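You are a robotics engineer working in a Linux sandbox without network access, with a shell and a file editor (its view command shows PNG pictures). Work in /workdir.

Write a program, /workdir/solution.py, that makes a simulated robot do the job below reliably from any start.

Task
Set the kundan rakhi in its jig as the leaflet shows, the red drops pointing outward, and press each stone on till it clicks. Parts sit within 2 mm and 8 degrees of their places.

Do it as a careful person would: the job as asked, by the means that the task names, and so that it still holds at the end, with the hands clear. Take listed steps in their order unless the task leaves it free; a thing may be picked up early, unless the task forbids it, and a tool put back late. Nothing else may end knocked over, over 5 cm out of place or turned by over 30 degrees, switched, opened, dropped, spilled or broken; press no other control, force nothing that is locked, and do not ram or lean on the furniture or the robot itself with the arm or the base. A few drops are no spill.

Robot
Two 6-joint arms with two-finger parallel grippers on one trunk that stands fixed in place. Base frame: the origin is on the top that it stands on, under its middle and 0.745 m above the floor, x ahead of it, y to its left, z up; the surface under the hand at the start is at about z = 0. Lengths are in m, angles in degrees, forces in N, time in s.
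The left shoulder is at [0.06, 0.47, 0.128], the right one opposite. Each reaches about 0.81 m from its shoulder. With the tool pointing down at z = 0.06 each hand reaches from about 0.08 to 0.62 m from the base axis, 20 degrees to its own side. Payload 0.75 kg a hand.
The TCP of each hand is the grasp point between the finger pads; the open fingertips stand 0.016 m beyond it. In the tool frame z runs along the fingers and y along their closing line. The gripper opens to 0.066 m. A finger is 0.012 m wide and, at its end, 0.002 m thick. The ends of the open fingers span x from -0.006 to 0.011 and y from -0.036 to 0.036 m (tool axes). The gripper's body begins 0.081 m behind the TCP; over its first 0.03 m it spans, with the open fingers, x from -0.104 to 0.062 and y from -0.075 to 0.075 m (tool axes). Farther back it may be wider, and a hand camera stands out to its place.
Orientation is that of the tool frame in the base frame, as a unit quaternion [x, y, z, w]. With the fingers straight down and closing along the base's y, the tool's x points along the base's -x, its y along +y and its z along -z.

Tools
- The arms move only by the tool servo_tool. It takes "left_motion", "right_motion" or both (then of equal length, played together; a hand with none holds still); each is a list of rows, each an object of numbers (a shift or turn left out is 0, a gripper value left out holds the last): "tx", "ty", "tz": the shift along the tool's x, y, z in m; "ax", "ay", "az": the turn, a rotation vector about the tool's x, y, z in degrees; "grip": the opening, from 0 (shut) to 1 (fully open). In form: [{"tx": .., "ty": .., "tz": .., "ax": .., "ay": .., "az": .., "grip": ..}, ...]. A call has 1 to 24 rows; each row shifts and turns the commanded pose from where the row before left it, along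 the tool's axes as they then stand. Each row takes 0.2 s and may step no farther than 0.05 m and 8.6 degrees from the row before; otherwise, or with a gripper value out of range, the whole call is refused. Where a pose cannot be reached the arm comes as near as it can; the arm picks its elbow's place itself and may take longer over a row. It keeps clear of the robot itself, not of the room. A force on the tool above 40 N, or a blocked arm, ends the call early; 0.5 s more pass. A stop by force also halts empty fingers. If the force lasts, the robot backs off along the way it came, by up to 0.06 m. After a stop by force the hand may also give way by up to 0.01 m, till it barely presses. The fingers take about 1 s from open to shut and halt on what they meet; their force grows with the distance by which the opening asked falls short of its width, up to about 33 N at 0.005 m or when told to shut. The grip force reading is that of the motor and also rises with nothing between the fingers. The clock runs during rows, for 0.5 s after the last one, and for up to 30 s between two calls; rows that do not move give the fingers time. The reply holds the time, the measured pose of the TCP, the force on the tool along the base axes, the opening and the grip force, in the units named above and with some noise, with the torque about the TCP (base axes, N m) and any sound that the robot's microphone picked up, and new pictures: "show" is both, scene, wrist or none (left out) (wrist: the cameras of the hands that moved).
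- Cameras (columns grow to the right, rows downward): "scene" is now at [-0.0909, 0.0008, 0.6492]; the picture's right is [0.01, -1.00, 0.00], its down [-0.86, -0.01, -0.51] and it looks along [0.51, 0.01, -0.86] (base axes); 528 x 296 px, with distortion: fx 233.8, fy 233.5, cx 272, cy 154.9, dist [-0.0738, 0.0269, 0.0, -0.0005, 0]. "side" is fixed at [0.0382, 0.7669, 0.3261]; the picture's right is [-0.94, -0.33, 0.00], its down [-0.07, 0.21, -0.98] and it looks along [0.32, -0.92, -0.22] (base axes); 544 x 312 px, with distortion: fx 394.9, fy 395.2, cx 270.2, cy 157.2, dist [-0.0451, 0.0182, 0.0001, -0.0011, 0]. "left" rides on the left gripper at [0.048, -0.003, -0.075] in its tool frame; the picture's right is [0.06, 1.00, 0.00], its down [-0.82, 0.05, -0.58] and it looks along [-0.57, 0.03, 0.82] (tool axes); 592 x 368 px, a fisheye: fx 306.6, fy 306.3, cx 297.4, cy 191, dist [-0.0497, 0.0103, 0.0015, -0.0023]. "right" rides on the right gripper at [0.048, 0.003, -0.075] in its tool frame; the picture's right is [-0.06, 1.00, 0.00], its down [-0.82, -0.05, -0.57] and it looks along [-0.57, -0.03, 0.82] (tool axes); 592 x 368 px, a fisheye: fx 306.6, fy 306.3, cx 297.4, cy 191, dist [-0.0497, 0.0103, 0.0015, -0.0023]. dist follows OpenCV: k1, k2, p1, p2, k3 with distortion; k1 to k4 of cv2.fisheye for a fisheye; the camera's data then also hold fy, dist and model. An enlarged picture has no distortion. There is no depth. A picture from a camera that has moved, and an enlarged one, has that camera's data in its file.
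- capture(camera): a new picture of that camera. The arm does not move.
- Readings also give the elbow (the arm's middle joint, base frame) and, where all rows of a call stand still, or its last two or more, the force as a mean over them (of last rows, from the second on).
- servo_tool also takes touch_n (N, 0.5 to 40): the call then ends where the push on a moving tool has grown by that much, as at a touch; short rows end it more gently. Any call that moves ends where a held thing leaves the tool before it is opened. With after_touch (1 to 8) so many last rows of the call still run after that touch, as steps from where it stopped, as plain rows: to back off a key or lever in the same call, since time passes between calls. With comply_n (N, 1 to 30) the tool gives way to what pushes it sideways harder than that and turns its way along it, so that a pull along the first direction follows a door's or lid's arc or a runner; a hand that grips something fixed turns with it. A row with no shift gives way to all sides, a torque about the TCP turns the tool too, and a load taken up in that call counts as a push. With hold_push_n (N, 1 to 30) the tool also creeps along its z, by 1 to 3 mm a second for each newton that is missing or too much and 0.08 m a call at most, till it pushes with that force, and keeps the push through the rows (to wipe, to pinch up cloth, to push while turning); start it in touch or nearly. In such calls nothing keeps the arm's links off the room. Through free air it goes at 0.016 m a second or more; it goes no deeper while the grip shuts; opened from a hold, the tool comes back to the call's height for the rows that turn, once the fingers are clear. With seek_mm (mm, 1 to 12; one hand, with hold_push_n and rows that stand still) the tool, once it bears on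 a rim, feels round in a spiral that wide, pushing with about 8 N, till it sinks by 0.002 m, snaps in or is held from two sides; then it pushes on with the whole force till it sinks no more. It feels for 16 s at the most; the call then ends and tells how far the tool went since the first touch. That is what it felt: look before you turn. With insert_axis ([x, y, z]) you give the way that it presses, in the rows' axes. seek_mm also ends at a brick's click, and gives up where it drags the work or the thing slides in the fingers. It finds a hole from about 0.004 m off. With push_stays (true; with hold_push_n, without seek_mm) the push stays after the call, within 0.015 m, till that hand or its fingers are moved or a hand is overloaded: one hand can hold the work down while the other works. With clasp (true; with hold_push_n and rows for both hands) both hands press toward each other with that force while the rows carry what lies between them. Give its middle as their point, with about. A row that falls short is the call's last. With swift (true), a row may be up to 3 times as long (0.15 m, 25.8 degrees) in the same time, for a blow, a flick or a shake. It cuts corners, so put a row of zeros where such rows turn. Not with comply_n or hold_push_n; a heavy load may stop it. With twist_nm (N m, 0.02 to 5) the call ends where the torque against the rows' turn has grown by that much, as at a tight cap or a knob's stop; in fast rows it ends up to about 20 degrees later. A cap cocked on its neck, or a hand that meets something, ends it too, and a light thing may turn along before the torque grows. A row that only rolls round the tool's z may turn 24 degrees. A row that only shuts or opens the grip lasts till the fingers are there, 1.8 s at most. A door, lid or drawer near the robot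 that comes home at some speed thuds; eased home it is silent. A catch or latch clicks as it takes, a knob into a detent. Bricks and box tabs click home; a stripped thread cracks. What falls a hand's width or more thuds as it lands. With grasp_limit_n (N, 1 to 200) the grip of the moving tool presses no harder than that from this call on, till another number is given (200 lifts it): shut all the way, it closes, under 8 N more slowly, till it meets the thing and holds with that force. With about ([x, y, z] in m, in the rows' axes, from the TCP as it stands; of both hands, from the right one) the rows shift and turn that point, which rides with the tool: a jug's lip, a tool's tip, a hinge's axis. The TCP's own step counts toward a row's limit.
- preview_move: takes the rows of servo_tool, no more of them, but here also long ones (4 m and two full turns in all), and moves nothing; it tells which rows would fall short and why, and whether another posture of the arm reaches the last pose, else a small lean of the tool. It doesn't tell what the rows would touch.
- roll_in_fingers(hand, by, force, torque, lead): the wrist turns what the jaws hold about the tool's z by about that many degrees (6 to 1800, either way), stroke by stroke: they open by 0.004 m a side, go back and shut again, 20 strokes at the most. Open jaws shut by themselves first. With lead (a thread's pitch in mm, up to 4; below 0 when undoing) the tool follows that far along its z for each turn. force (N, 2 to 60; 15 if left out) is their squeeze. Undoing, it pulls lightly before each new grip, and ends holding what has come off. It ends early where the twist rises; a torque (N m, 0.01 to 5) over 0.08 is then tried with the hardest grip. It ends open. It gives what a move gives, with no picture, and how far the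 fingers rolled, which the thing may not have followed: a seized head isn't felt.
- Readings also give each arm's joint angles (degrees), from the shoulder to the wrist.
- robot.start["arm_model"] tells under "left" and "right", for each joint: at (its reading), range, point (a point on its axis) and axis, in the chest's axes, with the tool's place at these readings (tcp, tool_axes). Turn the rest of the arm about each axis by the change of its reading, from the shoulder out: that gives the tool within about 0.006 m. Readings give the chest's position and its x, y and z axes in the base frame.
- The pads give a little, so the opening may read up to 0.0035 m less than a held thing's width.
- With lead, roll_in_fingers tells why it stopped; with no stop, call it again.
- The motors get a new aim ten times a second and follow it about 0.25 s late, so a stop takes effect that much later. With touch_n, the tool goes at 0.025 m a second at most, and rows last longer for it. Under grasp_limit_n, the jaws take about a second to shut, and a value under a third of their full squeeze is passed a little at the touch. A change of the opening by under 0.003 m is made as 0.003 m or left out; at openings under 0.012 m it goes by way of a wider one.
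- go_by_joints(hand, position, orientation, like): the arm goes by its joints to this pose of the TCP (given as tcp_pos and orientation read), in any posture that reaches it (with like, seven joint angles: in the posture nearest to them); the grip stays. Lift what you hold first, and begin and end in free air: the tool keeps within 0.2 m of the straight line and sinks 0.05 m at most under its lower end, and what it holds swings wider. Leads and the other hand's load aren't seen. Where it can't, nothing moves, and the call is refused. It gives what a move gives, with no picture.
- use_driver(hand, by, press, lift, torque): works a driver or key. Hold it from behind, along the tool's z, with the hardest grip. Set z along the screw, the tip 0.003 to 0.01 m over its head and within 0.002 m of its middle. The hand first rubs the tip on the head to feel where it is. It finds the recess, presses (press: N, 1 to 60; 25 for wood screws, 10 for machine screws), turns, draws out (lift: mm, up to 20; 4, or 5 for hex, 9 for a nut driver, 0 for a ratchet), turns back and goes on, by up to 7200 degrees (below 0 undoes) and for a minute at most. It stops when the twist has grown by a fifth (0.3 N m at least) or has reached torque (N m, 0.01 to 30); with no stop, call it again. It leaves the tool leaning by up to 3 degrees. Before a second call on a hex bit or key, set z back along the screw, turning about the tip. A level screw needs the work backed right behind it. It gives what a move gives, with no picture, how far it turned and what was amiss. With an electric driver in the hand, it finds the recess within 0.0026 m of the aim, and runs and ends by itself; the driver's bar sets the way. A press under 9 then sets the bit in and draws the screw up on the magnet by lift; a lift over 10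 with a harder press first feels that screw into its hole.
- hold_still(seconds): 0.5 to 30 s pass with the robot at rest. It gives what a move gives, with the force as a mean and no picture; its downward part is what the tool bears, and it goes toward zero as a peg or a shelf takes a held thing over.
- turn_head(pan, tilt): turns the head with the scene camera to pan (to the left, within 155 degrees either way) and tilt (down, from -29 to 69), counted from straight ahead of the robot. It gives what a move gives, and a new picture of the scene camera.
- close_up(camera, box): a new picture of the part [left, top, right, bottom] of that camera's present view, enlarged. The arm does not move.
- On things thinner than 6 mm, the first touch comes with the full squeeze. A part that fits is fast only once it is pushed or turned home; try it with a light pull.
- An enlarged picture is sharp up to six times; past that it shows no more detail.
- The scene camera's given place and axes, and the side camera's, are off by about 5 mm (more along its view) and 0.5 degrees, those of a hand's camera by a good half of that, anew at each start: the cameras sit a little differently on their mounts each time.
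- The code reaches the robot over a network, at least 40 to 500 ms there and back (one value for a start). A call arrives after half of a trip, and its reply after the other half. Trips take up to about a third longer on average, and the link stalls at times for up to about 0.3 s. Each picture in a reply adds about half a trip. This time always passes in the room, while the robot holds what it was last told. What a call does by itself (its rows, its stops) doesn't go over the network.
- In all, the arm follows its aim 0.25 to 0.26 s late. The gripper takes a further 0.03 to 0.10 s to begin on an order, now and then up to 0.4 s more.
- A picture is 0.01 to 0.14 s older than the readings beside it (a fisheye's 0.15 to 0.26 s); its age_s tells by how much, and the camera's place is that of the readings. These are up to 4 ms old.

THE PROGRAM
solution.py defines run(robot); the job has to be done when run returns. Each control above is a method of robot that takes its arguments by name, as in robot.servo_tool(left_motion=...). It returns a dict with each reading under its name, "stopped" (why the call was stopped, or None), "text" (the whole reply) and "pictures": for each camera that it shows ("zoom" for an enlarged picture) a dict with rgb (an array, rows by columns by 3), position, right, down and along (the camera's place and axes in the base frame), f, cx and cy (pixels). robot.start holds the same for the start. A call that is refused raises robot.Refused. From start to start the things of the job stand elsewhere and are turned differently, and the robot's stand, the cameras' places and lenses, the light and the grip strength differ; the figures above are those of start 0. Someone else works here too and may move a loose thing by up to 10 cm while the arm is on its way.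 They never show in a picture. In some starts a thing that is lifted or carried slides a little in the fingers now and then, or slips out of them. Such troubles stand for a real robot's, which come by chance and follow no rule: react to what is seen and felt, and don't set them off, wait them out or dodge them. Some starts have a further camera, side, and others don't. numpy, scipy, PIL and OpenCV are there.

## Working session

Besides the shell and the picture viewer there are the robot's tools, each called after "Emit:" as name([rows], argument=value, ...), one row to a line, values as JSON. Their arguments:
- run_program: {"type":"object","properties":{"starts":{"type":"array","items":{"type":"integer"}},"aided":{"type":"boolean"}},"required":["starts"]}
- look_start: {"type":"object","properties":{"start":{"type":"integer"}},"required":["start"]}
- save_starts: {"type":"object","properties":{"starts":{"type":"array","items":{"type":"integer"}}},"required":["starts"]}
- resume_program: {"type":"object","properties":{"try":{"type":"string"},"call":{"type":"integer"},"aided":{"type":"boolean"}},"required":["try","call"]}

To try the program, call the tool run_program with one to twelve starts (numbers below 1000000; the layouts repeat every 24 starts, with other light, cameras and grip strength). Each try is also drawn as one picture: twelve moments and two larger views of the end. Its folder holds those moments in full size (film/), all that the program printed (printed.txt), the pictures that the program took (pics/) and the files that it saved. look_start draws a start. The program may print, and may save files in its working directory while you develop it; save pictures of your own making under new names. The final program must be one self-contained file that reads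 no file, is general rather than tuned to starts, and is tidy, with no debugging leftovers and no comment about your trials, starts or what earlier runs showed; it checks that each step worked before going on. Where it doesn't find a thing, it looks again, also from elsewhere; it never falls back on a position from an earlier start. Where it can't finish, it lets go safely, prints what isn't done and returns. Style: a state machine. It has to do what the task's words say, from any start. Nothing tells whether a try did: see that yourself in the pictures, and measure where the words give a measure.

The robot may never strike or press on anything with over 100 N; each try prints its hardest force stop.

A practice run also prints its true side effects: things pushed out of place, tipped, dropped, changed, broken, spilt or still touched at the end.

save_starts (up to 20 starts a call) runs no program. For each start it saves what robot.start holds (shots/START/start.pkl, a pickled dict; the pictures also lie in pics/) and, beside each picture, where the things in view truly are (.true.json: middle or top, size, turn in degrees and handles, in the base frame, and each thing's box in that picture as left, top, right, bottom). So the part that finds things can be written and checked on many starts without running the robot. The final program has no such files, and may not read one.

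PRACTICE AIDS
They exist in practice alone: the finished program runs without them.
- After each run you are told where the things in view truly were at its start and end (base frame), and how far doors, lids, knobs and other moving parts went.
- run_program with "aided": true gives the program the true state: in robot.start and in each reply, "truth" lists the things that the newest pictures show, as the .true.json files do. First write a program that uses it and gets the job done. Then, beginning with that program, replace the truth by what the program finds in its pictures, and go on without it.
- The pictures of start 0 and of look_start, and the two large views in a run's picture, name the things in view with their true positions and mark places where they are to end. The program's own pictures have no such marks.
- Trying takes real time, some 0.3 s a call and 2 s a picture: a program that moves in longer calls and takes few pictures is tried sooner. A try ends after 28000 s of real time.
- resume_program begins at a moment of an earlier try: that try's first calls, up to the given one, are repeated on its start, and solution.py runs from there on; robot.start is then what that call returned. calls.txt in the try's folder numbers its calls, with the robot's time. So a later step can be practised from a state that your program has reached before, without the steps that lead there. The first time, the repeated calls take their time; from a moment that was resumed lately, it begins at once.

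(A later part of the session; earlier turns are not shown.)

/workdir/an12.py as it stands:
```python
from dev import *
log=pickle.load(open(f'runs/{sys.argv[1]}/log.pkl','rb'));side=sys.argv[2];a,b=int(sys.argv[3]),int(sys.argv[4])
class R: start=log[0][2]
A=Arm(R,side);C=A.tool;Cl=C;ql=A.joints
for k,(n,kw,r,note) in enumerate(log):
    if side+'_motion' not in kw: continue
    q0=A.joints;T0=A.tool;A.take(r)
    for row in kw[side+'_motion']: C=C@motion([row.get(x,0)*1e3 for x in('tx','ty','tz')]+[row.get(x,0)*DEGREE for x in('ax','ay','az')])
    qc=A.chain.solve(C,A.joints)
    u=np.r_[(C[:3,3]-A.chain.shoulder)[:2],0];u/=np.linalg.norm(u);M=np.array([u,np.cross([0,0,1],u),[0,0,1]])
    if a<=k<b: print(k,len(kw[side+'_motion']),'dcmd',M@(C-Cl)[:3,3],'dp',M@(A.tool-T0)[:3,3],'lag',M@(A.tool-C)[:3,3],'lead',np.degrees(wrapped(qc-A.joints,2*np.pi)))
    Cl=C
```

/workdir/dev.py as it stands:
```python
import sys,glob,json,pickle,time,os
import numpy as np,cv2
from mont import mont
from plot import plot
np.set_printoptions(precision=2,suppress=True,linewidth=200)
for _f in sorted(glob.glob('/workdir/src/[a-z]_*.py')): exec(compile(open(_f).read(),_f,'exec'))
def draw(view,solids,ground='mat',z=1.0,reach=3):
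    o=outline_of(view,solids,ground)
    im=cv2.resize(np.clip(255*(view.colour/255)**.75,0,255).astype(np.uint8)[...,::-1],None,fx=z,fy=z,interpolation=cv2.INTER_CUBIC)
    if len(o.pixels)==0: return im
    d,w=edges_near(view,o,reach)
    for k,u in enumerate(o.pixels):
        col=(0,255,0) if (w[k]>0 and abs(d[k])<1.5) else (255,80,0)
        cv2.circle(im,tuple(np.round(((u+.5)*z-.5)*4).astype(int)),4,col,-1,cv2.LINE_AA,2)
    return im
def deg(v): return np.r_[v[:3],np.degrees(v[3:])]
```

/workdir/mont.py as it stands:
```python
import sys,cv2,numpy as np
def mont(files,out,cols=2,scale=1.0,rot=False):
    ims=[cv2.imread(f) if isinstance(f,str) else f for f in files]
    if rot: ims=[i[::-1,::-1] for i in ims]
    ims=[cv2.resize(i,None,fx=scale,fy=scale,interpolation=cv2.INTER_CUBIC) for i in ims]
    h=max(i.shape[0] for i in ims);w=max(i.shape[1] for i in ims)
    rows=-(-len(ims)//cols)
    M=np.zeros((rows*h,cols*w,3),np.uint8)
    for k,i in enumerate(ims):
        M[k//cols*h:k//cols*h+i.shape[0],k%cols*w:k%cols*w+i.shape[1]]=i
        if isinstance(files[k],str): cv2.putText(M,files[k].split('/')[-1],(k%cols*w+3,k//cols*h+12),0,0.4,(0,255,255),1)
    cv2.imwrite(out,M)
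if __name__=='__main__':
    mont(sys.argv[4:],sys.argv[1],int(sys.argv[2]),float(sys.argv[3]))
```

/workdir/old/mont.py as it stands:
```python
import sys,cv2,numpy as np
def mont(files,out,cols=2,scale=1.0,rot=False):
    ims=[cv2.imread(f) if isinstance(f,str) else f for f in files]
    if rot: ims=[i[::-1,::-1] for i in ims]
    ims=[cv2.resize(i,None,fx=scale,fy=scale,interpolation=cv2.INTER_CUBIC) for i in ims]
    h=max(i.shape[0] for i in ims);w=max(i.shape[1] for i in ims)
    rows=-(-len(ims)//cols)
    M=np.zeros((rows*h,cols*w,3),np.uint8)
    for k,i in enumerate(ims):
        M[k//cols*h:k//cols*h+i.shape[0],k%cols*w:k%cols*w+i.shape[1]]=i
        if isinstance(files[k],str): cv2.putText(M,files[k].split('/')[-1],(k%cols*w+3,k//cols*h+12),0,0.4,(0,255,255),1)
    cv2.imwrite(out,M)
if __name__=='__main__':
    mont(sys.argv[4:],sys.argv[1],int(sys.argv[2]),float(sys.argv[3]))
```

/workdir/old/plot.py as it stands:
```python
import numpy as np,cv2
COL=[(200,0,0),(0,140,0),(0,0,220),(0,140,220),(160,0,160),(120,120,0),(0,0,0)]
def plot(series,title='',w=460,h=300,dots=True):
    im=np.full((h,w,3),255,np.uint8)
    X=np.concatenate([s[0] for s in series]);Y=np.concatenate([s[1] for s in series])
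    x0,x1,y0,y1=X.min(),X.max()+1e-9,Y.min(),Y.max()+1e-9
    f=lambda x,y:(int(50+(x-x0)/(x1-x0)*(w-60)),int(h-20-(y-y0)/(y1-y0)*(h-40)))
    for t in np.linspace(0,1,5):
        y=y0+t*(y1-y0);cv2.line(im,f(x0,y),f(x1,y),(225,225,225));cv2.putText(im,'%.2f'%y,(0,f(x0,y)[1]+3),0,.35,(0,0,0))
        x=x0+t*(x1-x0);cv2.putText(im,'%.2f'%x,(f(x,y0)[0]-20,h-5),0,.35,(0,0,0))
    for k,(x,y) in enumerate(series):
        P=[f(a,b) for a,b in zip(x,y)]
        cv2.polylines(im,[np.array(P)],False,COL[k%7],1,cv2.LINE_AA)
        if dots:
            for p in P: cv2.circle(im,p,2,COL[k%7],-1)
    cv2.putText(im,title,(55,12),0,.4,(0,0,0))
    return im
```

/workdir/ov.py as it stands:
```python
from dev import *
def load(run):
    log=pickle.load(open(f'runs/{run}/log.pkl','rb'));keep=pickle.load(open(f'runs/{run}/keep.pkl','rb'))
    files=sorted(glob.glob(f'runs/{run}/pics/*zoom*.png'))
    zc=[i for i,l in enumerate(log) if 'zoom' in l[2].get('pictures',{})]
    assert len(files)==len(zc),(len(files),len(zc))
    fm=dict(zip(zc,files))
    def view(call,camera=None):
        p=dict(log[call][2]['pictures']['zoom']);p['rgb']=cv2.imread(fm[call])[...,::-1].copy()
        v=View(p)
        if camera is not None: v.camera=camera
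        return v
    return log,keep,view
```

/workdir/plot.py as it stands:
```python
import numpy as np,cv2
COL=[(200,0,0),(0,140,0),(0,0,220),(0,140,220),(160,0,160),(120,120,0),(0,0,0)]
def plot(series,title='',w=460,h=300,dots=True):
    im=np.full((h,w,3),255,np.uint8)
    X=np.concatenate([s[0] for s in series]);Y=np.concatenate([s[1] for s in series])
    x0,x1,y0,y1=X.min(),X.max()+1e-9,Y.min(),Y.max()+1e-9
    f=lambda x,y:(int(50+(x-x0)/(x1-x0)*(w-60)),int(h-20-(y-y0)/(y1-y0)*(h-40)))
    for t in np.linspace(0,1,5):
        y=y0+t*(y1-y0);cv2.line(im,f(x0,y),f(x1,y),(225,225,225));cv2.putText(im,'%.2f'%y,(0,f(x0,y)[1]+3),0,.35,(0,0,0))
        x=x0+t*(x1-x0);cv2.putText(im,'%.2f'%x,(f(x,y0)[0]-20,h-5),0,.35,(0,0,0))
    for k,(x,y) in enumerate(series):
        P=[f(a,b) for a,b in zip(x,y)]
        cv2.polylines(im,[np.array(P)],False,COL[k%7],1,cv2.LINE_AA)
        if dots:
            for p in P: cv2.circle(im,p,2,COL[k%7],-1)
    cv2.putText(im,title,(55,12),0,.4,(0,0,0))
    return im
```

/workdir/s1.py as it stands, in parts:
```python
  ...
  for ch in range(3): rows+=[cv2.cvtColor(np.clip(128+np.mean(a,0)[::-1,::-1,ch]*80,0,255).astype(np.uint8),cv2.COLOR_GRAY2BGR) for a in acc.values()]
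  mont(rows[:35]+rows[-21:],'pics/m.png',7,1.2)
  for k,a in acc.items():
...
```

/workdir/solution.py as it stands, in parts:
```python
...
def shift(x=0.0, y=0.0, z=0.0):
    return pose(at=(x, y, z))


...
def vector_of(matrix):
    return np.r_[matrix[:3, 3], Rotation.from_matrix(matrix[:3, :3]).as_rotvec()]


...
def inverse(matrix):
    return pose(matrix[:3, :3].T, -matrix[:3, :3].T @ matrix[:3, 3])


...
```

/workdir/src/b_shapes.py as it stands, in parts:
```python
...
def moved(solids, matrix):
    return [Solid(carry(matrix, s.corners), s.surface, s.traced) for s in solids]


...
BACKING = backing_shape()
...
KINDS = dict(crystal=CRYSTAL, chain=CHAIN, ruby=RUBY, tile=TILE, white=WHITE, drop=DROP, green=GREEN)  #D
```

```bash
cd /workdir; grep -E "plan|hover|push|heard|SEATED|SETBACK|lowered|backing" runs/018_start0/notes.txt | sed -n '22,100p' | cut -c1-150
```

```text
[144 230s]    hover [ 0.29  0.29  8.37  0.32  0.2  -0.35]
[151 238s]    lowered [ 0.05 -0.72  0.87  0.2   0.03 -0.51] 6.5
[155 244s]    inspect/backing [ 0.21  0.72 -0.09 -0.05  0.03  0.18] 0.8 241
[156 244s]    SEATED [ 0.42 -0.51  0.36  0.58]
[156 244s]   plan right 4.0 0.7 [ 360.53 -129.38   20.  ] tilt 8
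[185 317s]   plan right 2.4 0.7 [ 361.38 -124.82   19.48] tilt 12
[207 346s]    bring/backing [-0.11 -0.02 -0.11 -0.31  0.09 -0.04] 0.84 198
[211 352s]    hover [-0.18  0.35  5.47 -0.61 -0.48  0.17]
[212 356s]   heard snap stopped in row 4 (right hand): it sank and bears again, or is held from two sides; the commanded pose is now the measured one
[212 356s]    push 18 [ 0.68  0.98 -0.21  1.   -1.24  0.02] 5.1
[216 361s]    inspect/backing [ 0.23  0.47  0.3  -0.23  0.02 -0.12] 0.87 244
[217 361s]    SEATED [ 1.33 -1.88  0.09  2.36]
[217 361s]   plan right 5.4 0.4 [ 406.7  -124.6    19.67] tilt 16
[231 381s]    bring/backing [-0.19  0.18 -0.21 -0.04 -0.02  0.07] 0.84 147
[235 387s]    hover [ 0.17  0.09  6.43 -0.26  0.1   0.12]
[236 391s]   heard snap stopped in row 4 (right hand): it sank and bears again, or is held from two sides; the commanded pose is now the measured one
[236 391s]    push 18 [ 0.44  0.61 -0.03  0.33 -1.16  0.23] 4.4
[240 396s]    inspect/backing [ 0.13  0.13  0.09 -0.12 -0.14  1.1 ] 0.81 145
[241 396s]    SEATED [0.2  0.39 0.36 0.48]
[241 396s]   plan right 3.4 0.4 [ 318.35 -164.43   19.56] tilt 8
[254 416s]    bring/backing [ 0.61 -0.25 -0.23  0.04 -0.12  0.  ] 0.92 142
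[264 429s]    hover [ 0.18  0.39  6.54 -0.05 -0.4   0.03]
[265 436s]   heard snap stopped in row 4 (right hand): it sank and bears again, or is held from two sides; the commanded pose is now the measured one
[265 436s]    push 18 [-0.14  1.22  0.48  1.73  0.44  0.23] -1.1
[269 441s]    inspect/backing [-0.13 -0.54  0.18  0.03 -0.03  2.88] 0.87 182
[270 441s]    SEATED [0.25 0.92 3.43 0.85]
[270 441s]   plan right 7.9 0.4 [362.86 -84.89  19.51] tilt 12
[286 473s]    bring/backing [-0.73 -0.18  0.2  -0.03 -0.02  0.06] 0.9 95
[290 478s]    hover [-0.16  0.32  5.63  0.04  0.54 -0.59]
[291 483s]   heard snap stopped in row 4 (right hand): it sank and bears again, or is held from two sides; the commanded pose is now the measured one
[291 483s]    push 18 [ 0.73 -2.38  0.34 -1.41 -0.77 -0.69] 3.1
[295 488s]    inspect/backing [-0.03  0.74  0.08  0.04 -0.13 -2.91] 0.85 141
[296 488s]    SEATED [0.28 0.62 3.05 1.7 ]
[296 488s]   plan right 1.5 0.7 [405.75 -44.39  19.79] tilt 4
[314 520s]    bring/backing [ 0.22 -0.06 -0.08 -0.38  0.05 -0.68] 0.84 117
[318 526s]    hover [-0.48  0.82  5.41  0.1  -0.5   0.12]
[319 530s]   heard snap stopped in row 4 (right hand): it sank and bears again, or is held from two sides; the commanded pose is now the measured one
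[319 530s]    push 18 [-1.82  0.18 -2.09 -0.61  1.    0.02] 4.5
[323 535s]    inspect/backing [ 0.07  0.16 -0.1  -0.31 -0.08  0.24] 0.84 150
[324 535s]    SEATED [0.03 0.49 0.33 2.77]
[324 535s]   plan left 3.5 0.7 [319.92 -48.18  21.88] tilt 8
[341 566s]    bring/backing [ 0.53  0.5  -0.07 -0.07 -0.03  0.51] 0.87 150
[352 580s]    hover [ 0.14 -0.21  7.33 -0.05  0.02 -0.2 ]
[353 582s]   heard snap stopped in row 4 (left hand): it sank and bears again, or is held from two sides; the commanded pose is now the measured one
[353 582s]    push 18 [-0.54 -1.46  0.28 -0.51  0.05 -0.39] 1.3
[357 588s]    inspect/backing [ 0.72 -0.82 -0.08 -0.01  0.05 -0.81] 0.82 141
[358 588s]    SEATED [0.21 0.65 1.29 0.3 ]
[358 588s]   plan right 8.4 0.0 [ 317.59 -124.44   19.61] tilt 16
[374 618s]    bring/backing [ 0.5  -0.48  0.07  0.05 -0.09 -0.7 ] 0.98 96
[378 623s]    hover [ 0.36 -0.2   5.73  0.24 -0.24  0.28]
[379 628s]   heard snap stopped in row 4 (right hand): it sank and bears again, or is held from two sides; the commanded pose is now the measured one
[379 628s]    push 18 [-2.48 -0.74 -0.61 -0.64  1.57  0.32] 4.5
[383 633s]    inspect/backing [-0.1   1.84  0.01  0.1  -0.12 -2.61] 0.87 119
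[384 633s]    SEATED [0.59 0.35 0.25 4.16]
[384 633s]   plan right 0.3 0.7 [ 361.74 -162.9    19.69] tilt 4
[399 657s]    bring/backing [ 0.4   0.24 -0.67 -0.08 -0.09 -0.45] 0.82 87
[403 662s]    hover [ 0.26  0.27  5.52 -0.74 -0.32 -0.18]
[404 681s]    push 18 [-0.53 -1.36 -0.64  0.02 -2.42 -0.89] 13.9
[405 698s]    push 24 [-0.   -1.19 -0.48  0.13 -2.08 -0.7 ] 10.2
[406 715s]    push 28 [ 0.63 -0.26 -0.75 -0.34 -1.85 -0.61] 12.8
[406 715s] SETBACK the green stone did not click
[410 719s]    bring/backing [-0.1   0.38 -0.26  0.07 -0.11  0.16] 0.9 80
[415 727s]    hover [-0.57  0.96  5.28 -0.67  0.89  1.  ]
[416 746s]    push 18 [-1.97  2.86 -1.05 -0.01 -2.06 -1.31] 8.2
[417 763s]    push 24 [-2.2   3.09 -1.02  0.47 -0.89  0.34] 12.3
[417 763s] SETBACK the green stone did not click
[421 767s]    bring/backing [ 0.34 -1.75  0.07  0.1  -0.03  0.02] 0.8 70
[427 774s]    hover [-0.11  0.35  6.33 -0.19  0.78 -0.65]
[428 793s]    push 18 [-1.32  0.57  0.09  0.96 -1.85 -0.87] 11.9
[429 810s]    push 24 [ 0.94 -1.44  0.78  1.57 -0.97 -0.3 ] 7.8
[430 827s]    push 28 [ 3.49 -2.9   0.39  1.37 -1.12  2.39] 11.6
[430 827s] SETBACK the green stone did not click
[434 831s]    bring/backing [-1.81 -5.56 -3.3  -0.04  0.04 -0.02] 0.12 14
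[435 831s]    bring/backing [-7.65 -6.64  0.31 -0.7  -0.16  0.11] 0.57 51
[454 854s]    hover [-0.05 -0.21  4.94 -1.21 -0.85 -1.91]
[455 873s]    push 18 [ 3.24 -7.65  0.08 -0.18 -2.93 -2.61] 10.5
[455 873s] SETBACK the green stone did not click
[459 876s]    bring/backing [-3.64 -4.84 -0.81  0.02 -0.02 -0.01] 0.51 65
[487 910s] SETBACK the hand does not get to its place
```

```bash
cd /workdir && tail -22 runs/018_start8/notes.txt | cut -c1-150; echo; tail -12 runs/018_start13/notes.txt | cut -c1-150; python3 an12.py 018_start8 right 66 93 | cut -c1-170
```

```text
[55 87s]    hover [ 0.25 -0.49  5.52 -0.42 -0.27  0.12]
[55 87s] lower 0 crystal border
[55 87s]      creep [-0.19 -0.52  3.92] 3.2
[56 88s]      creep [ 0.6  -0.17  2.59] 4.0
[57 89s]      creep [ 0.19 -0.46  0.79] 4.5
[58 90s]      creep [ 0.32 -0.24  0.32] 3.7
[58 90s]    lowered [ 0.4   0.07  1.92 -0.11 -0.29  0.09] 3.7
[58 90s] release 0 crystal border
[61 94s] inspect 0 crystal border
[62 94s]    inspect/backing [ 0.05  0.07 -0.1  -0.2  -0.13  0.04] 0.91 292
[63 94s]    inspect [ 0.2  -0.24  0.25  0.52 -0.09  0.13] 0.63 591
[63 94s]    SEATED [0.32 0.25 0.13 0.52]
[63 94s] choose 1 ball chain border
[63 94s]   plan right 4.9 0.2 [358.4   61.08  19.11] tilt 16
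[63 94s] locate 1 ball chain border
[65 98s]    locate [ 3.34  2.86 -1.2  -0.37 -0.13 -0.12] 0.77 217
[65 98s] take 1 ball chain border
[67 100s]    take [-0.22 -0.18  1.04 -0.54 -0.25 -0.03] 0.69 310
[93 125s] SETBACK the hand does not get to its place
[93 125s] recover 1 ball chain border
[93 125s] give_up 1 ball chain border
[93 125s] finish 1 ball chain border

[67 120s]    inspect [ 0.28  0.25  0.27  0.37 -0.16 -0.17] 0.63 584
[67 120s]    SEATED [0.38 0.27 0.17 0.41]
[67 120s] choose 1 ball chain border
[67 120s]   plan right 5.4 0.0 [353.17  67.82  18.97] tilt 16
[67 120s] locate 1 ball chain border
[69 125s]    locate [-3.89  9.84 -7.18  0.53 -0.18  0.19] 0.62 160
[69 125s] take 1 ball chain border
[72 134s]    take [-2.44  0.79 -0.11 -0.01 -0.06 -0.26] 0.26 122
[72 134s] SETBACK the ball chain border is not there
[72 134s] recover 1 ball chain border
[72 134s] give_up 1 ball chain border
[72 134s] finish 1 ball chain border
66 3 dcmd [  4.33  -3.87 -18.47] dp [  2.84  -3.58 -20.8 ] lag [-0.92 -1.6  -2.54] lead [-0.15 -0.71  1.09  1.08 -1.19 -0.48]
68 6 dcmd [ 4.52  1.42 14.3 ] dp [ 3.96  2.35 -3.1 ] lag [ -1.48  -0.67 -19.94] lead [-0.21 -2.41  1.19  1.   -0.83 -0.54]
69 1 dcmd [-1.57 -1.41 -3.2 ] dp [-2.31 -2.04 -2.8 ] lag [ -2.22  -1.3  -19.54] lead [-0.15 -2.19  0.83  0.99 -0.7  -0.46]
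70 1 dcmd [-0.03 -0.12 -1.38] dp [ 0.37 -0.26  0.1 ] lag [ -1.82  -1.44 -18.06] lead [-0.16 -2.02  0.76  1.06 -0.56 -0.58]
71 1 dcmd [-0.3   0.06 -1.44] dp [ 0.18  0.09 -0.6 ] lag [ -1.34  -1.4  -17.22] lead [-0.19 -1.92  0.7   1.13 -0.37 -0.61]
72 1 dcmd [-0.46  0.01 -1.06] dp [-0.85 -0.12 -2.2 ] lag [ -1.73  -1.52 -18.36] lead [-0.15 -2.08  0.81  1.06 -0.55 -0.58]
73 6 dcmd [1.8  1.5  7.67] dp [2.25 2.57 8.7 ] lag [ -1.28  -0.45 -17.33] lead [-0.25 -1.99  0.83  1.04 -0.53 -0.25]
74 1 dcmd [-1.4  -1.56 -3.9 ] dp [-2.27 -1.9  -6.4 ] lag [ -2.15  -0.8  -19.83] lead [-0.19 -2.08  0.55  0.96 -0.39 -0.15]
75 1 dcmd [ 0.16 -0.37 -1.12] dp [ 0.01 -0.22 -0.  ] lag [ -2.3   -0.65 -18.71] lead [-0.21 -1.99  0.6   0.98 -0.52 -0.19]
76 1 dcmd [ 0.15 -0.23 -1.12] dp [ 0.77 -0.15 -0.1 ] lag [ -1.69  -0.58 -17.7 ] lead [-0.24 -1.92  0.62  1.04 -0.39 -0.24]
77 1 dcmd [-0.38 -0.11 -1.05] dp [-0.28 -0.95 -0.9 ] lag [ -1.59  -1.42 -17.55] lead [-0.15 -1.96  0.73  1.03 -0.47 -0.17]
78 1 dcmd [-0.18  0.5  -0.47] dp [0. 0. 0.] lag [ -1.41  -1.93 -17.08] lead [-0.1  -2.01  0.9   1.02 -0.6  -0.14]
79 1 dcmd [-0.18  0.5  -0.47] dp [-0.31 -0.05 -1.7 ] lag [ -1.53  -2.48 -18.31] lead [-0.05 -2.03  0.7   1.02 -0.38 -0.22]
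80 6 dcmd [1.56 1.31 6.8 ] dp [1.75 2.87 4.8 ] lag [ -1.35  -0.92 -20.31] lead [-0.21 -2.35  0.97  1.06 -0.55 -0.34]
81 1 dcmd [-1.08 -1.3  -2.49] dp [-1.75 -1.17 -2.5 ] lag [ -2.02  -0.8  -20.32] lead [-0.22 -2.15  0.59  1.07 -0.36 -0.33]
82 1 dcmd [ 0.09 -0.57 -0.86] dp [-0.04 -0.14 -0.  ] lag [ -2.15  -0.37 -19.46] lead [-0.27 -2.07  0.61  1.09 -0.45 -0.39]
83 1 dcmd [ 0.12 -0.48 -0.86] dp [-0.05 -1.39 -0.2 ] lag [ -2.31  -1.28 -18.8 ] lead [-0.18 -2.01  0.63  1.07 -0.54 -0.31]
84 1 dcmd [ 0.16  0.42 -0.73] dp [ 0.14 -0.04 -0.  ] lag [ -2.34  -1.74 -18.08] lead [-0.13 -1.99  0.72  1.06 -0.66 -0.28]
85 1 dcmd [ 0.08  0.45 -0.73] dp [0.45 0.01 0.1 ] lag [ -1.97  -2.18 -17.25] lead [-0.11 -1.85  0.59  1.11 -0.45 -0.26]
86 1 dcmd [-0.26  0.46 -0.8 ] dp [-0.44 -0.24 -2.4 ] lag [ -2.16  -2.87 -18.85] lead [-0.03 -1.98  0.54  1.06 -0.38 -0.23]
87 6 dcmd [0.74 1.03 7.7 ] dp [1.94 2.74 9.9 ] lag [ -0.96  -1.16 -16.66] lead [-0.25 -2.24  1.48  1.29 -1.08 -0.77]
88 1 dcmd [-1.25 -1.12 -3.9 ] dp [-1.98 -0.95 -6.7 ] lag [ -1.7   -0.99 -19.46] lead [-0.21 -2.24  0.93  1.09 -0.64 -0.46]
89 1 dcmd [ 0.09 -0.57 -1.31] dp [-0.02 -0.81 -0.5 ] lag [ -1.8   -1.23 -18.64] lead [-0.11 -2.14  0.87  0.83 -0.64 -0.3 ]
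90 1 dcmd [ 0.1  -0.09 -0.98] dp [ 0.01 -0.22 -0.  ] lag [ -1.9   -1.37 -17.66] lead [-0.14 -1.99  0.77  0.99 -0.6  -0.38]
91 1 dcmd [ 0.08  0.08 -0.99] dp [ 0.33 -0.39  0.1 ] lag [ -1.65  -1.84 -16.57] lead [-0.06 -2.    1.    0.87 -0.8  -0.29]
92 1 dcmd [-0.13  0.32 -1.05] dp [ 0.49 -0.07  0.1 ] lag [ -1.03  -2.24 -15.42] lead [-0.04 -1.93  1.05  0.92 -0.7  -0.3 ]
```

```bash
cd /workdir && python3 - <<'E'
from dev import *
D=pickle.load(open('runs/016_start0/data.pkl','rb'))
for wig in (0,1):
  for x in [x for x in D if x[:3]==('far',wig,1)][::2]: print(wig,round(x[3],2),x[5],x[6])
E
grep -E "^\[(38[4-9]|39[0-9]|40[0-9]|41[0-5]) " runs/018_start0/notes.txt | cut -c1-140
python3 - <<'E'
from ov import *
ims=[]
def add(run,sel):
    log,keep,view=load(run)
    for k in keep:
        if k['call'] in sel:
            v=view(k['call'],k['camera'])
            kind=[K for K in KINDS.values() if K.name==k['kind']][0]
            im=draw(v,moved(BACKING if 'backing' in k['tag'] else kind.shape,k['pose']))
            im=cv2.resize(im,(380,380),interpolation=cv2.INTER_AREA);cv2.putText(im,f"{k['tag']} {k['call']}",(5,15),0,.5,(255,255,255));ims.append(im)
add('018_start0',(398,399,403,409,410,415));add('018_start13',(69,72))
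while len(ims)<8: ims.append(ims[-1]*0)
cv2.imwrite('pics/m.png',np.vstack([np.hstack(ims[:4]),np.hstack(ims[4:8])]))
E
```

```text
0 0.48 [ 0.03 -0.11 -0.42 -0.17  0.21 -0.04] -2.4
0 0.8 [ 0.01  0.18 -0.96 -0.35  0.48 -0.03] -1.3
0 1.12 [ 0.07  0.51 -1.08 -0.35  0.27 -0.19] 4.5
0 1.44 [ 0.3   1.37 -1.62 -0.26  0.6  -0.3 ] 4.0
0 0.64 [ 0.34  1.58 -1.96 -0.24  0.74 -0.14] 1.6
0 0.32 [ 0.31  1.27 -1.38 -0.21  0.79 -0.28] -4.5
0 0.0 [ 0.31  1.32 -1.54 -0.15  0.8  -0.39] 1.2
0 -0.32 [ 0.3   1.4  -1.7  -0.15  0.87 -0.41] 1.0
0 -0.64 [ 0.3   1.4  -1.7  -0.15  0.87 -0.41] 1.7
0 -0.96 [ 0.3   1.4  -1.7  -0.15  0.87 -0.41] 1.0
0 -1.28 [ 0.3   1.4  -1.7  -0.15  0.87 -0.41] 0.5
0 -1.6 [ 0.3   1.4  -1.7  -0.15  0.87 -0.41] 1.2
1 0.48 [ 0.02 -0.22 -0.04  0.01  0.08 -0.12] 1.8
1 0.8 [ 0.04 -0.33  0.55  0.01 -0.56 -0.12] 5.5
1 1.12 [ 1.05  0.12  0.35  0.06 -0.32 -0.16] 2.4
1 1.44 [ 1.02  0.27  0.53  0.07 -0.65 -0.13] 4.2
1 0.64 [ 0.93  1.3  -1.6   0.01  1.17 -0.39] -1.9
1 0.32 [ 1.06  0.88 -0.64 -0.1   0.09 -0.27] 3.7
1 0.0 [ 1.1   0.66 -0.06 -0.06  0.49 -0.11] -6.7
1 -0.32 [ 1.1   0.49 -0.2  -0.03  0.39  0.02] -7.1
1 -0.64 [ 1.08  0.3  -0.42 -0.12  0.89  0.02] -10.5
1 -0.96 [ 1.05  0.24 -0.53  0.11  0.22  0.22] -1.7
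1 -1.28 [ 1.06 -0.23  0.31  0.16  0.17  0.13] -5.9
1 -1.6 [ 1.1  -0.55  0.83  0.13 -0.34  0.22] -3.3
[384 633s]    inspect [ 0.15  0.57  0.35  2.4  -3.4  -0.25] 0.6 147
[384 633s]    SEATED [0.59 0.35 0.25 4.16]
[384 633s] choose 11 green stone
[384 633s]   plan right 0.3 0.7 [ 361.74 -162.9    19.69] tilt 4
[384 633s] locate 11 green stone
[387 641s]    locate [-2.82 -1.75  0.52 -0.37  0.19  2.3 ] 0.81 124
[387 641s] take 11 green stone
[389 644s]    take [-0.   -0.31  0.47 -0.11 -0.08 -0.19] 0.85 246
[393 649s]   settled 1 [-0.23  0.86 -0.63] [-0.23 -0.32 -0.19] 430
[394 649s]    take [-0.09  0.19 -0.13 -0.09 -0.13  0.01] 0.77 255
[395 652s]    width -1.0 moved [ 0.18 -0.1  -0.78]
[395 652s] bring 11 green stone
[398 657s]    bring/held [-0.35 -0.03  1.35  0.12 -0.3  -0.04] 0.65 136
[399 657s]    bring/backing [ 0.4   0.24 -0.67 -0.08 -0.09 -0.45] 0.82 87
[402 662s]   settled 1 [ 0.93 -1.27  0.19] [-0.17 -0.28  0.28] 557
[403 662s]    bring/held [ 0.56  0.39 -0.77 -0.43 -0.03  0.06] 0.77 164
[403 662s]    hover [ 0.26  0.27  5.52 -0.74 -0.32 -0.18]
[403 662s] press 11 green stone
[404 681s]    push 18 [-0.53 -1.36 -0.64  0.02 -2.42 -0.89] 13.9
[405 698s]    push 24 [-0.   -1.19 -0.48  0.13 -2.08 -0.7 ] 10.2
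[406 715s]    push 28 [ 0.63 -0.26 -0.75 -0.34 -1.85 -0.61] 12.8
[406 715s] SETBACK the green stone did not click
[406 715s] recover 11 green stone
[406 715s] bring 11 green stone
[409 719s]    bring/held [ 0.82  0.69 -0.99 -1.76 -1.94  0.39] 0.48 96
[410 719s]    bring/backing [-0.1   0.38 -0.26  0.07 -0.11  0.16] 0.9 80
[414 727s]   settled 1.8 [-3.36  0.37 -6.05] [-0.91  0.55 -0.65] 560
[415 727s]    bring/held [-0.26 -0.05 -0.08 -0.27  0.32  0.71] 0.51 112
[415 727s]    hover [-0.57  0.96  5.28 -0.67  0.89  1.  ]
[415 727s] press 11 green stone
```

View /workdir/pics/m.png

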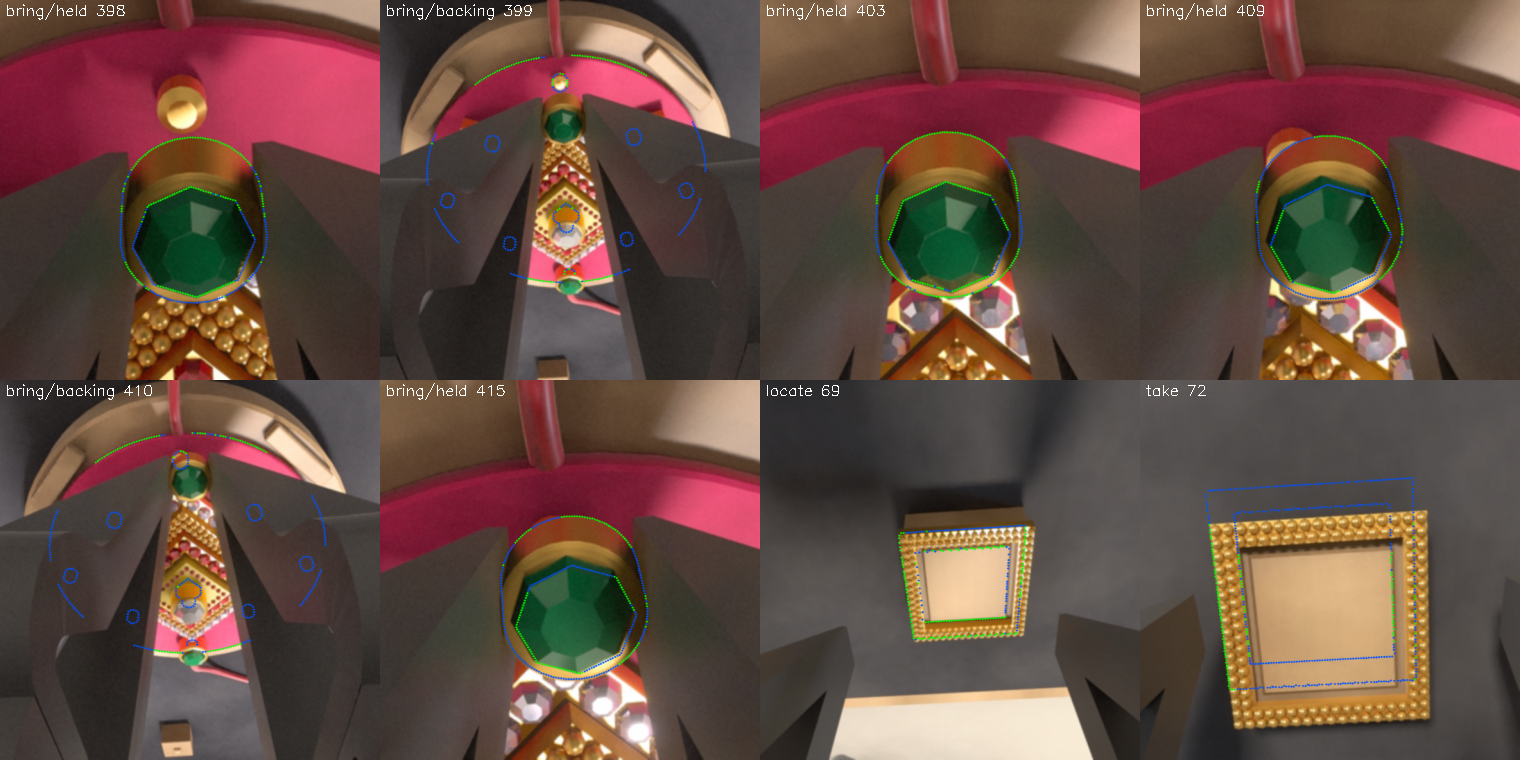

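```bash
cd /workdir && cat > an15.py <<'E'
from dev import *
for run in sys.argv[1:]:
    keep=pickle.load(open(f'runs/{run}/keep.pkl','rb'));log=pickle.load(open(f'runs/{run}/log.pkl','rb'))
    print(run,'step: z rel post (locate near between) | held-between xyz (1st, 2nd)')
    for st in range(13):
        K=[k for k in keep if k['step']==st]
        loc=[k for k in K if k['tag']=='locate'];tk=[k for k in K if k['tag']=='take'];hd=[k for k in K if k['tag']=='bring/held']
        if len(tk)<2 or len(hd)<2: continue
        B=tk[0]['backing'][2,3]-7
        side=tk[1]['side'];r=log[tk[1]['call']+1][2];r0=log[tk[1]['call']-1][2]
        dz=(np.array(r[side+'_tcp_pos'])-r0[side+'_tcp_pos'])*1e3
        H=inverse(shift(*dz)@tk[1]['tool'])@tk[1]['pose']
        print(st,side[0],np.array([k['pose'][2,3]-B for k in (loc[0],tk[0],tk[1])]),'sink %.1f'%dz[2],*[deg(vector_of(inverse(k['tool'])@k['pose']@inverse(H)@shift(*H[:3,3])))[3:]*0+((inverse(k['tool'])@k['pose'])-H)[:3,3]*[1,1,-1] for k in hd[:2]],'y %.2f'%(inverse(hd[0]['tool'])@hd[0]['pose'])[1,3],'pitch',np.array([deg(vector_of(inverse(k['tool'])@k['pose']@inverse(H)))[4] for k in hd[:2]]))
E
python3 an15.py 018_start0 018_start3; python3 - <<'E'
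import pickle
log=pickle.load(open('/workdir/runs/018_start0/log.pkl','rb'))
print([l for l in log[404][2]['text'].split('\n') if not l.startswith(('left','chest','head'))]); print([k for k in log[404][2] if not k.startswith('left')])
E
cat > x7.py <<'E'
def run(robot):
    st=robot.start
    def show(r): print('; '.join(l for l in r['text'].split('\n') if not l.startswith(('left','chest','head','right_el','right joints','right_mom','right_grip'))))
    R=Rotation.from_quat(st['right_orientation']).as_matrix()
    show(st)
    ax=(R.T@[0,0,-1]).tolist()
    for f,n in ((5,4),(5,4),(14,6),(20,6)):
        try: show(robot.servo_tool(right_motion=[{'tx':0.0}]*n,hold_push_n=f,insert_axis=ax))
        except robot.Refused as e:
            print('refused',e); show(robot.servo_tool(right_motion=[{'tx':0.0}]*n,hold_push_n=f))
    show(robot.servo_tool(right_motion=[{'grip':0.22}]+[{'tx':0.0}]*3))
    show(robot.servo_tool(right_motion=[{'tz':-0.03}]+[{'tx':0.0}]*3))
    show(robot.servo_tool(right_motion=[{'tz':-0.03}]+[{'tx':0.0}]*3))
E
cat src/a_*.py x7.py > solution.py
```

```text
018_start0 step: z rel post (locate near between) | held-between xyz (1st, 2nd)
0 l [ 0.16 -0.04 -0.28] sink -0.2 [ 0.35 -1.26  0.29] [ 0.35 -1.24  0.3 ] y -0.03 pitch [0.35 0.44]
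1 l [ 0.48  0.32 -0.19] sink -0.3 [-0.2 -1.   0.2] [-0.19 -1.05  0.33] y -0.20 pitch [0.32 0.19]
2 l [0.3  0.03 0.2 ] sink -1.3 [-0.04 -0.21 -0.02] [-0.05 -0.19  0.  ] y -0.07 pitch [-0.42 -0.46]
3 l [ 0.23 -0.02  0.01] sink -1.1 [-0.03 -0.4   0.21] [-0.11 -0.42 -0.01] y -0.06 pitch [0.36 0.52]
4 r [1.4  1.13 0.9 ] sink -2.0 [-0.3   0.39 -0.25] [-0.33  0.39 -0.28] y 0.17 pitch [-0.81 -0.81]
5 r [0.96 1.19 0.97] sink -0.7 [ 0.02 -0.06  0.15] [ 0.17 -0.03  0.63] y 0.03 pitch [-0.06 -0.15]
6 r [0.44 0.57 0.71] sink -1.8 [-0.24 -0.17 -0.94] [-0.18 -0.16 -0.74] y 0.05 pitch [-0.63 -0.67]
7 r [0.83 1.03 1.03] sink -0.9 [ 0.1   0.71 -1.05] [-0.04  0.63 -1.34] y 0.05 pitch [-3.23 -3.43]
8 r [0.72 1.05 0.78] sink -2.0 [ 0.04  0.25 -0.48] [-0.26  0.23 -1.44] y 0.08 pitch [-5.79 -5.27]
9 l [ 0.48 -0.2   0.34] sink 0.0 [-0.12  1.   -0.02] [-0.11  1.01  0.  ] y -0.13 pitch [0.16 0.29]
10 r [-0.02  0.59  0.43] sink -2.1 [-0.29 -0.51 -0.76] [-0.13 -0.51 -0.35] y 0.02 pitch [0.02 0.15]
11 r [0.52 0.99 0.86] sink -0.7 [0.11 0.17 0.64] [-0.04  0.15  0.14] y 0.11 pitch [-0.03  0.34]
018_start3 step: z rel post (locate near between) | held-between xyz (1st, 2nd)
0 l [ 0.21 -0.01 -0.18] sink -1.1 [ 0.51 -0.34  0.37] [ 0.52 -0.33  0.38] y -0.00 pitch [0.56 0.64]
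1 l [-0.16  0.09  0.19] sink -1.1 [ 0.44 -0.51  0.49] [ 0.42 -0.54  0.53] y -0.23 pitch [0.15 0.23]
2 l [-0.98 -0.86 -0.96] sink -0.9 [-0.11 -0.16  0.36] [-0.1  -0.21  0.41] y -0.01 pitch [-0.7  -0.66]
3 l [-0.88 -0.21 -0.54] sink -1.0 [ 0.02 -0.52  0.01] [ 0.01 -0.52 -0.06] y 0.00 pitch [0.32 0.35]
4 r [1.37 0.88 1.14] sink -0.1 [-0.19  0.63 -0.12] [-0.16  0.67 -0.02] y -0.19 pitch [0.04 0.01]
5 r [1.33 0.95 1.73] sink -0.2 [-0.24 -0.36 -0.  ] [-0.13 -0.37  0.21] y 0.08 pitch [-0.13 -0.11]
6 r [1.29 1.29 0.74] sink -0.5 [-0.08  0.43  0.31] [-0.1   0.42  0.28] y 0.04 pitch [-0.8  -0.92]
7 r [ 0.41  1.85 -0.31] sink 0.0 [0.91 0.03 1.97] [ 0.7  -0.31  1.5 ] y 0.11 pitch [-1.74  0.04]
8 r [1.38 1.33 1.32] sink 0.0 [-0.05 -0.34  0.51] [-0.27 -0.37 -0.17] y 0.08 pitch [-5.08 -4.91]
9 l [-0.01 -0.02  0.21] sink 0.0 [ 0.12 -0.15  0.08] [ 0.16 -0.11  0.25] y -0.08 pitch [ 0.1 -0.3]
10 r [-0.36  0.6   0.31] sink -0.2 [-0.02 -0.66  0.06] [-0.02 -0.68  0.04] y -0.03 pitch [-0.23 -0.34]
11 r [0.69 1.16 0.88] sink -0.4 [-0.56 -0.92 -0.92] [-0.65 -0.94 -1.2 ] y -0.10 pitch [0.91 1.03]
12 r [1.38 1.7  1.68] sink -0.3 [-0.38  0.32 -0.79] [-0.29  0.33 -0.52] y -0.04 pitch [0.05 0.08]
['t: 680.6', 'right_tcp_pos: [0.2944, 0.0375, 0.0416]', 'right_orientation: [-0.689, 0.722, 0.018, 0.061]', 'right_wrist_force: [-5.0, -15.0, 13.9]', 'right_mean force: [1.51, 2.99, 11.09]', 'right_moment: [0.01, 0.08, -0.02]', 'right_width: 0.0094', 'right_gripper_force: 32.8', 'right_joint angles: [65.4, 41.4, 0.0, 62.9, -0.6, 68.5, -21.8]', 'right_elbow: [0.1609, -0.2489, 0.314]', "right joints allow a turn about the tool's z of: [190.0, -150.0]", 'the right tool went since the first touch: [-0.0005, -0.0032, -0.005]']
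['stopped', 'text', 't', 'right_tcp_pos', 'right_orientation', 'right_wrist_force', 'right_mean force', 'right_moment', 'right_width', 'right_gripper_force', 'right_joint angles', 'right_elbow', "right joints allow a turn about the tool's z of", 'the right tool went since the first touch', 'chest position', 'chest axes', 'head pan, tilt', 'pictures']
```

Emit:
resume_program(try="018_start0", call=402)

```text
start 0: the program ran to its end; ended at 676 s after 7 calls; force stops 0; side effects: none; picture: runs/019_start0/film.png
truly, at the start (base frame, m): crystal border middle [0.385, 0.195, 0.023], turned -90.0 degrees; ball chain border middle [0.303, 0.27, 0.023], turned -90.0 degrees; ruby border middle [0.385, 0.27, 0.023], turned -90.0 degrees; centre tile middle [0.315, 0.197, 0.022], turned -90.0 degrees; drop stone middle [0.408, -0.045, 0.024], turned 0.0 degrees; drop stone middle [0.408, -0.125, 0.024], turned 0.0 degrees; drop stone middle [0.364, -0.085, 0.024], turned 0.0 degrees; drop stone middle [0.32, -0.165, 0.024], turned 0.0 degrees; round stone middle [0.405, -0.085, 0.024], turned -90.0 degrees; round stone middle [0.361, -0.165, 0.024], turned -90.0 degrees; round stone middle [0.317, -0.045, 0.024], turned -90.0 degrees; round stone middle [0.317, -0.125, 0.024], turned -90.0 degrees; round stone middle [0.361, -0.125, 0.024], turned -90.0 degrees; rakhi backing middle [0.298, 0.065, 0.034], turned -90.0 degrees; rakhi tie middle [0.255, 0.169, 0.014]; rakhi board middle [0.323, 0.065, 0.014], turned -90.0 degrees
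truly, at the end (base frame, m): crystal border middle [0.299, 0.068, 0.03], turned -137.0 degrees; ball chain border middle [0.299, 0.068, 0.033], turned -138.0 degrees; ruby border middle [0.299, 0.067, 0.036], turned -138.0 degrees; centre tile middle [0.299, 0.067, 0.038], turned -139.0 degrees; drop stone middle [0.276, 0.047, 0.031], turned -138.0 degrees; drop stone middle [0.321, 0.088, 0.031], turned 42.0 degrees; drop stone middle [0.278, 0.09, 0.031], turned 135.0 degrees; drop stone middle [0.319, 0.045, 0.031], turned -51.0 degrees; round stone middle [0.406, -0.084, 0.024], turned -90.0 degrees; round stone middle [0.297, 0.03, 0.032], turned -54.0 degrees; round stone middle [0.336, 0.066, 0.031], turned -47.0 degrees; round stone middle [0.3, 0.105, 0.031], turned 134.0 degrees; round stone middle [0.299, 0.067, 0.044], turned -92.0 degrees; rakhi backing middle [0.299, 0.067, 0.034], turned -92.0 degrees; rakhi board middle [0.324, 0.067, 0.014], turned -90.0 degrees; rakhi tie middle [0.258, -0.036, 0.014]
t: 662.0; right_tcp_pos: [0.2942, 0.0396, 0.0475]; right_orientation: [-0.693, 0.719, 0.012, 0.042]; right_wrist_force: [7.1, 14.4, 0.2]; right_width: 0.0094; right_joint angles: [65.5, 43.4, 0.0, 57.9, -0.6, 73.8, -22.3]
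t: 663.7; right_tcp_pos: [0.2948, 0.0407, 0.0466]; right_orientation: [-0.694, 0.719, 0.014, 0.048]; right_wrist_force: [4.3, 8.3, 9.4]; right_mean force: [5.18, 12.36, 4.78]; right_width: 0.0094; right_joint angles: [65.5, 43.1, 0.0, 58.6, -0.6, 72.6, -22.4]
t: 665.3; right_tcp_pos: [0.295, 0.041, 0.0465]; right_orientation: [-0.694, 0.719, 0.015, 0.049]; right_wrist_force: [4.5, 9.6, 8.8]; right_mean force: [3.67, 8.58, 8.54]; right_width: 0.0094; right_joint angles: [65.5, 43.1, 0.0, 58.7, -0.6, 72.4, -22.4]
t: 667.3; right_tcp_pos: [0.2959, 0.0415, 0.0449]; right_orientation: [-0.693, 0.719, 0.017, 0.055]; right_wrist_force: [1.1, 1.3, 16.5]; right_mean force: [1.47, 3.38, 13.66]; right_width: 0.0094; right_joint angles: [65.4, 42.8, 0.0, 59.7, -0.6, 71.0, -22.4]
t: 669.4; right_tcp_pos: [0.2959, 0.0424, 0.0428]; right_orientation: [-0.694, 0.717, 0.019, 0.059]; right_wrist_force: [-1.8, -5.3, 19.8]; right_mean force: [-1.41, -2.18, 19.01]; right_width: 0.0094; right_joint angles: [65.4, 42.7, 0.0, 60.3, -0.5, 70.0, -22.5]
t: 672.0; right_tcp_pos: [0.296, 0.0431, 0.0433]; right_orientation: [-0.694, 0.717, 0.02, 0.061]; right_wrist_force: [2.6, 6.3, 0.7]; right_mean force: [2.86, 6.48, 1.92]; right_width: 0.014; right_joint angles: [65.5, 42.6, 0.0, 60.4, -0.5, 69.7, -22.7]
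t: 673.7; right_tcp_pos: [0.2927, 0.0358, 0.0446]; right_orientation: [-0.693, 0.719, 0.012, 0.043]; right_wrist_force: [0.9, 1.9, -2.0]; right_mean force: [-0.87, -1.54, -2.09]; right_width: 0.014; right_joint angles: [65.5, 42.5, 0.0, 60.0, -0.5, 72.5, -22.4]
t: 675.3; right_tcp_pos: [0.291, 0.0324, 0.0662]; right_orientation: [-0.694, 0.719, 0.01, 0.035]; right_wrist_force: [1.8, 4.0, -4.5]; right_mean force: [0.87, 2.72, -4.92]; right_width: 0.014; right_joint angles: [65.5, 41.2, 0.0, 58.2, -0.5, 76.4, -22.4]
```

```bash
cd /workdir; cat runs/019_start0/printed.txt | sed 's/right_//g'
```

```text
t: 662.0; tcp_pos: [0.2942, 0.0396, 0.0475]; orientation: [-0.693, 0.719, 0.012, 0.042]; wrist_force: [7.1, 14.4, 0.2]; width: 0.0094; joint angles: [65.5, 43.4, 0.0, 57.9, -0.6, 73.8, -22.3]
t: 663.7; tcp_pos: [0.2948, 0.0407, 0.0466]; orientation: [-0.694, 0.719, 0.014, 0.048]; wrist_force: [4.3, 8.3, 9.4]; mean force: [5.18, 12.36, 4.78]; width: 0.0094; joint angles: [65.5, 43.1, 0.0, 58.6, -0.6, 72.6, -22.4]
t: 665.3; tcp_pos: [0.295, 0.041, 0.0465]; orientation: [-0.694, 0.719, 0.015, 0.049]; wrist_force: [4.5, 9.6, 8.8]; mean force: [3.67, 8.58, 8.54]; width: 0.0094; joint angles: [65.5, 43.1, 0.0, 58.7, -0.6, 72.4, -22.4]
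t: 667.3; tcp_pos: [0.2959, 0.0415, 0.0449]; orientation: [-0.693, 0.719, 0.017, 0.055]; wrist_force: [1.1, 1.3, 16.5]; mean force: [1.47, 3.38, 13.66]; width: 0.0094; joint angles: [65.4, 42.8, 0.0, 59.7, -0.6, 71.0, -22.4]
t: 669.4; tcp_pos: [0.2959, 0.0424, 0.0428]; orientation: [-0.694, 0.717, 0.019, 0.059]; wrist_force: [-1.8, -5.3, 19.8]; mean force: [-1.41, -2.18, 19.01]; width: 0.0094; joint angles: [65.4, 42.7, 0.0, 60.3, -0.5, 70.0, -22.5]
t: 672.0; tcp_pos: [0.296, 0.0431, 0.0433]; orientation: [-0.694, 0.717, 0.02, 0.061]; wrist_force: [2.6, 6.3, 0.7]; mean force: [2.86, 6.48, 1.92]; width: 0.014; joint angles: [65.5, 42.6, 0.0, 60.4, -0.5, 69.7, -22.7]
t: 673.7; tcp_pos: [0.2927, 0.0358, 0.0446]; orientation: [-0.693, 0.719, 0.012, 0.043]; wrist_force: [0.9, 1.9, -2.0]; mean force: [-0.87, -1.54, -2.09]; width: 0.014; joint angles: [65.5, 42.5, 0.0, 60.0, -0.5, 72.5, -22.4]
t: 675.3; tcp_pos: [0.291, 0.0324, 0.0662]; orientation: [-0.694, 0.719, 0.01, 0.035]; wrist_force: [1.8, 4.0, -4.5]; mean force: [0.87, 2.72, -4.92]; width: 0.014; joint angles: [65.5, 41.2, 0.0, 58.2, -0.5, 76.4, -22.4]
```

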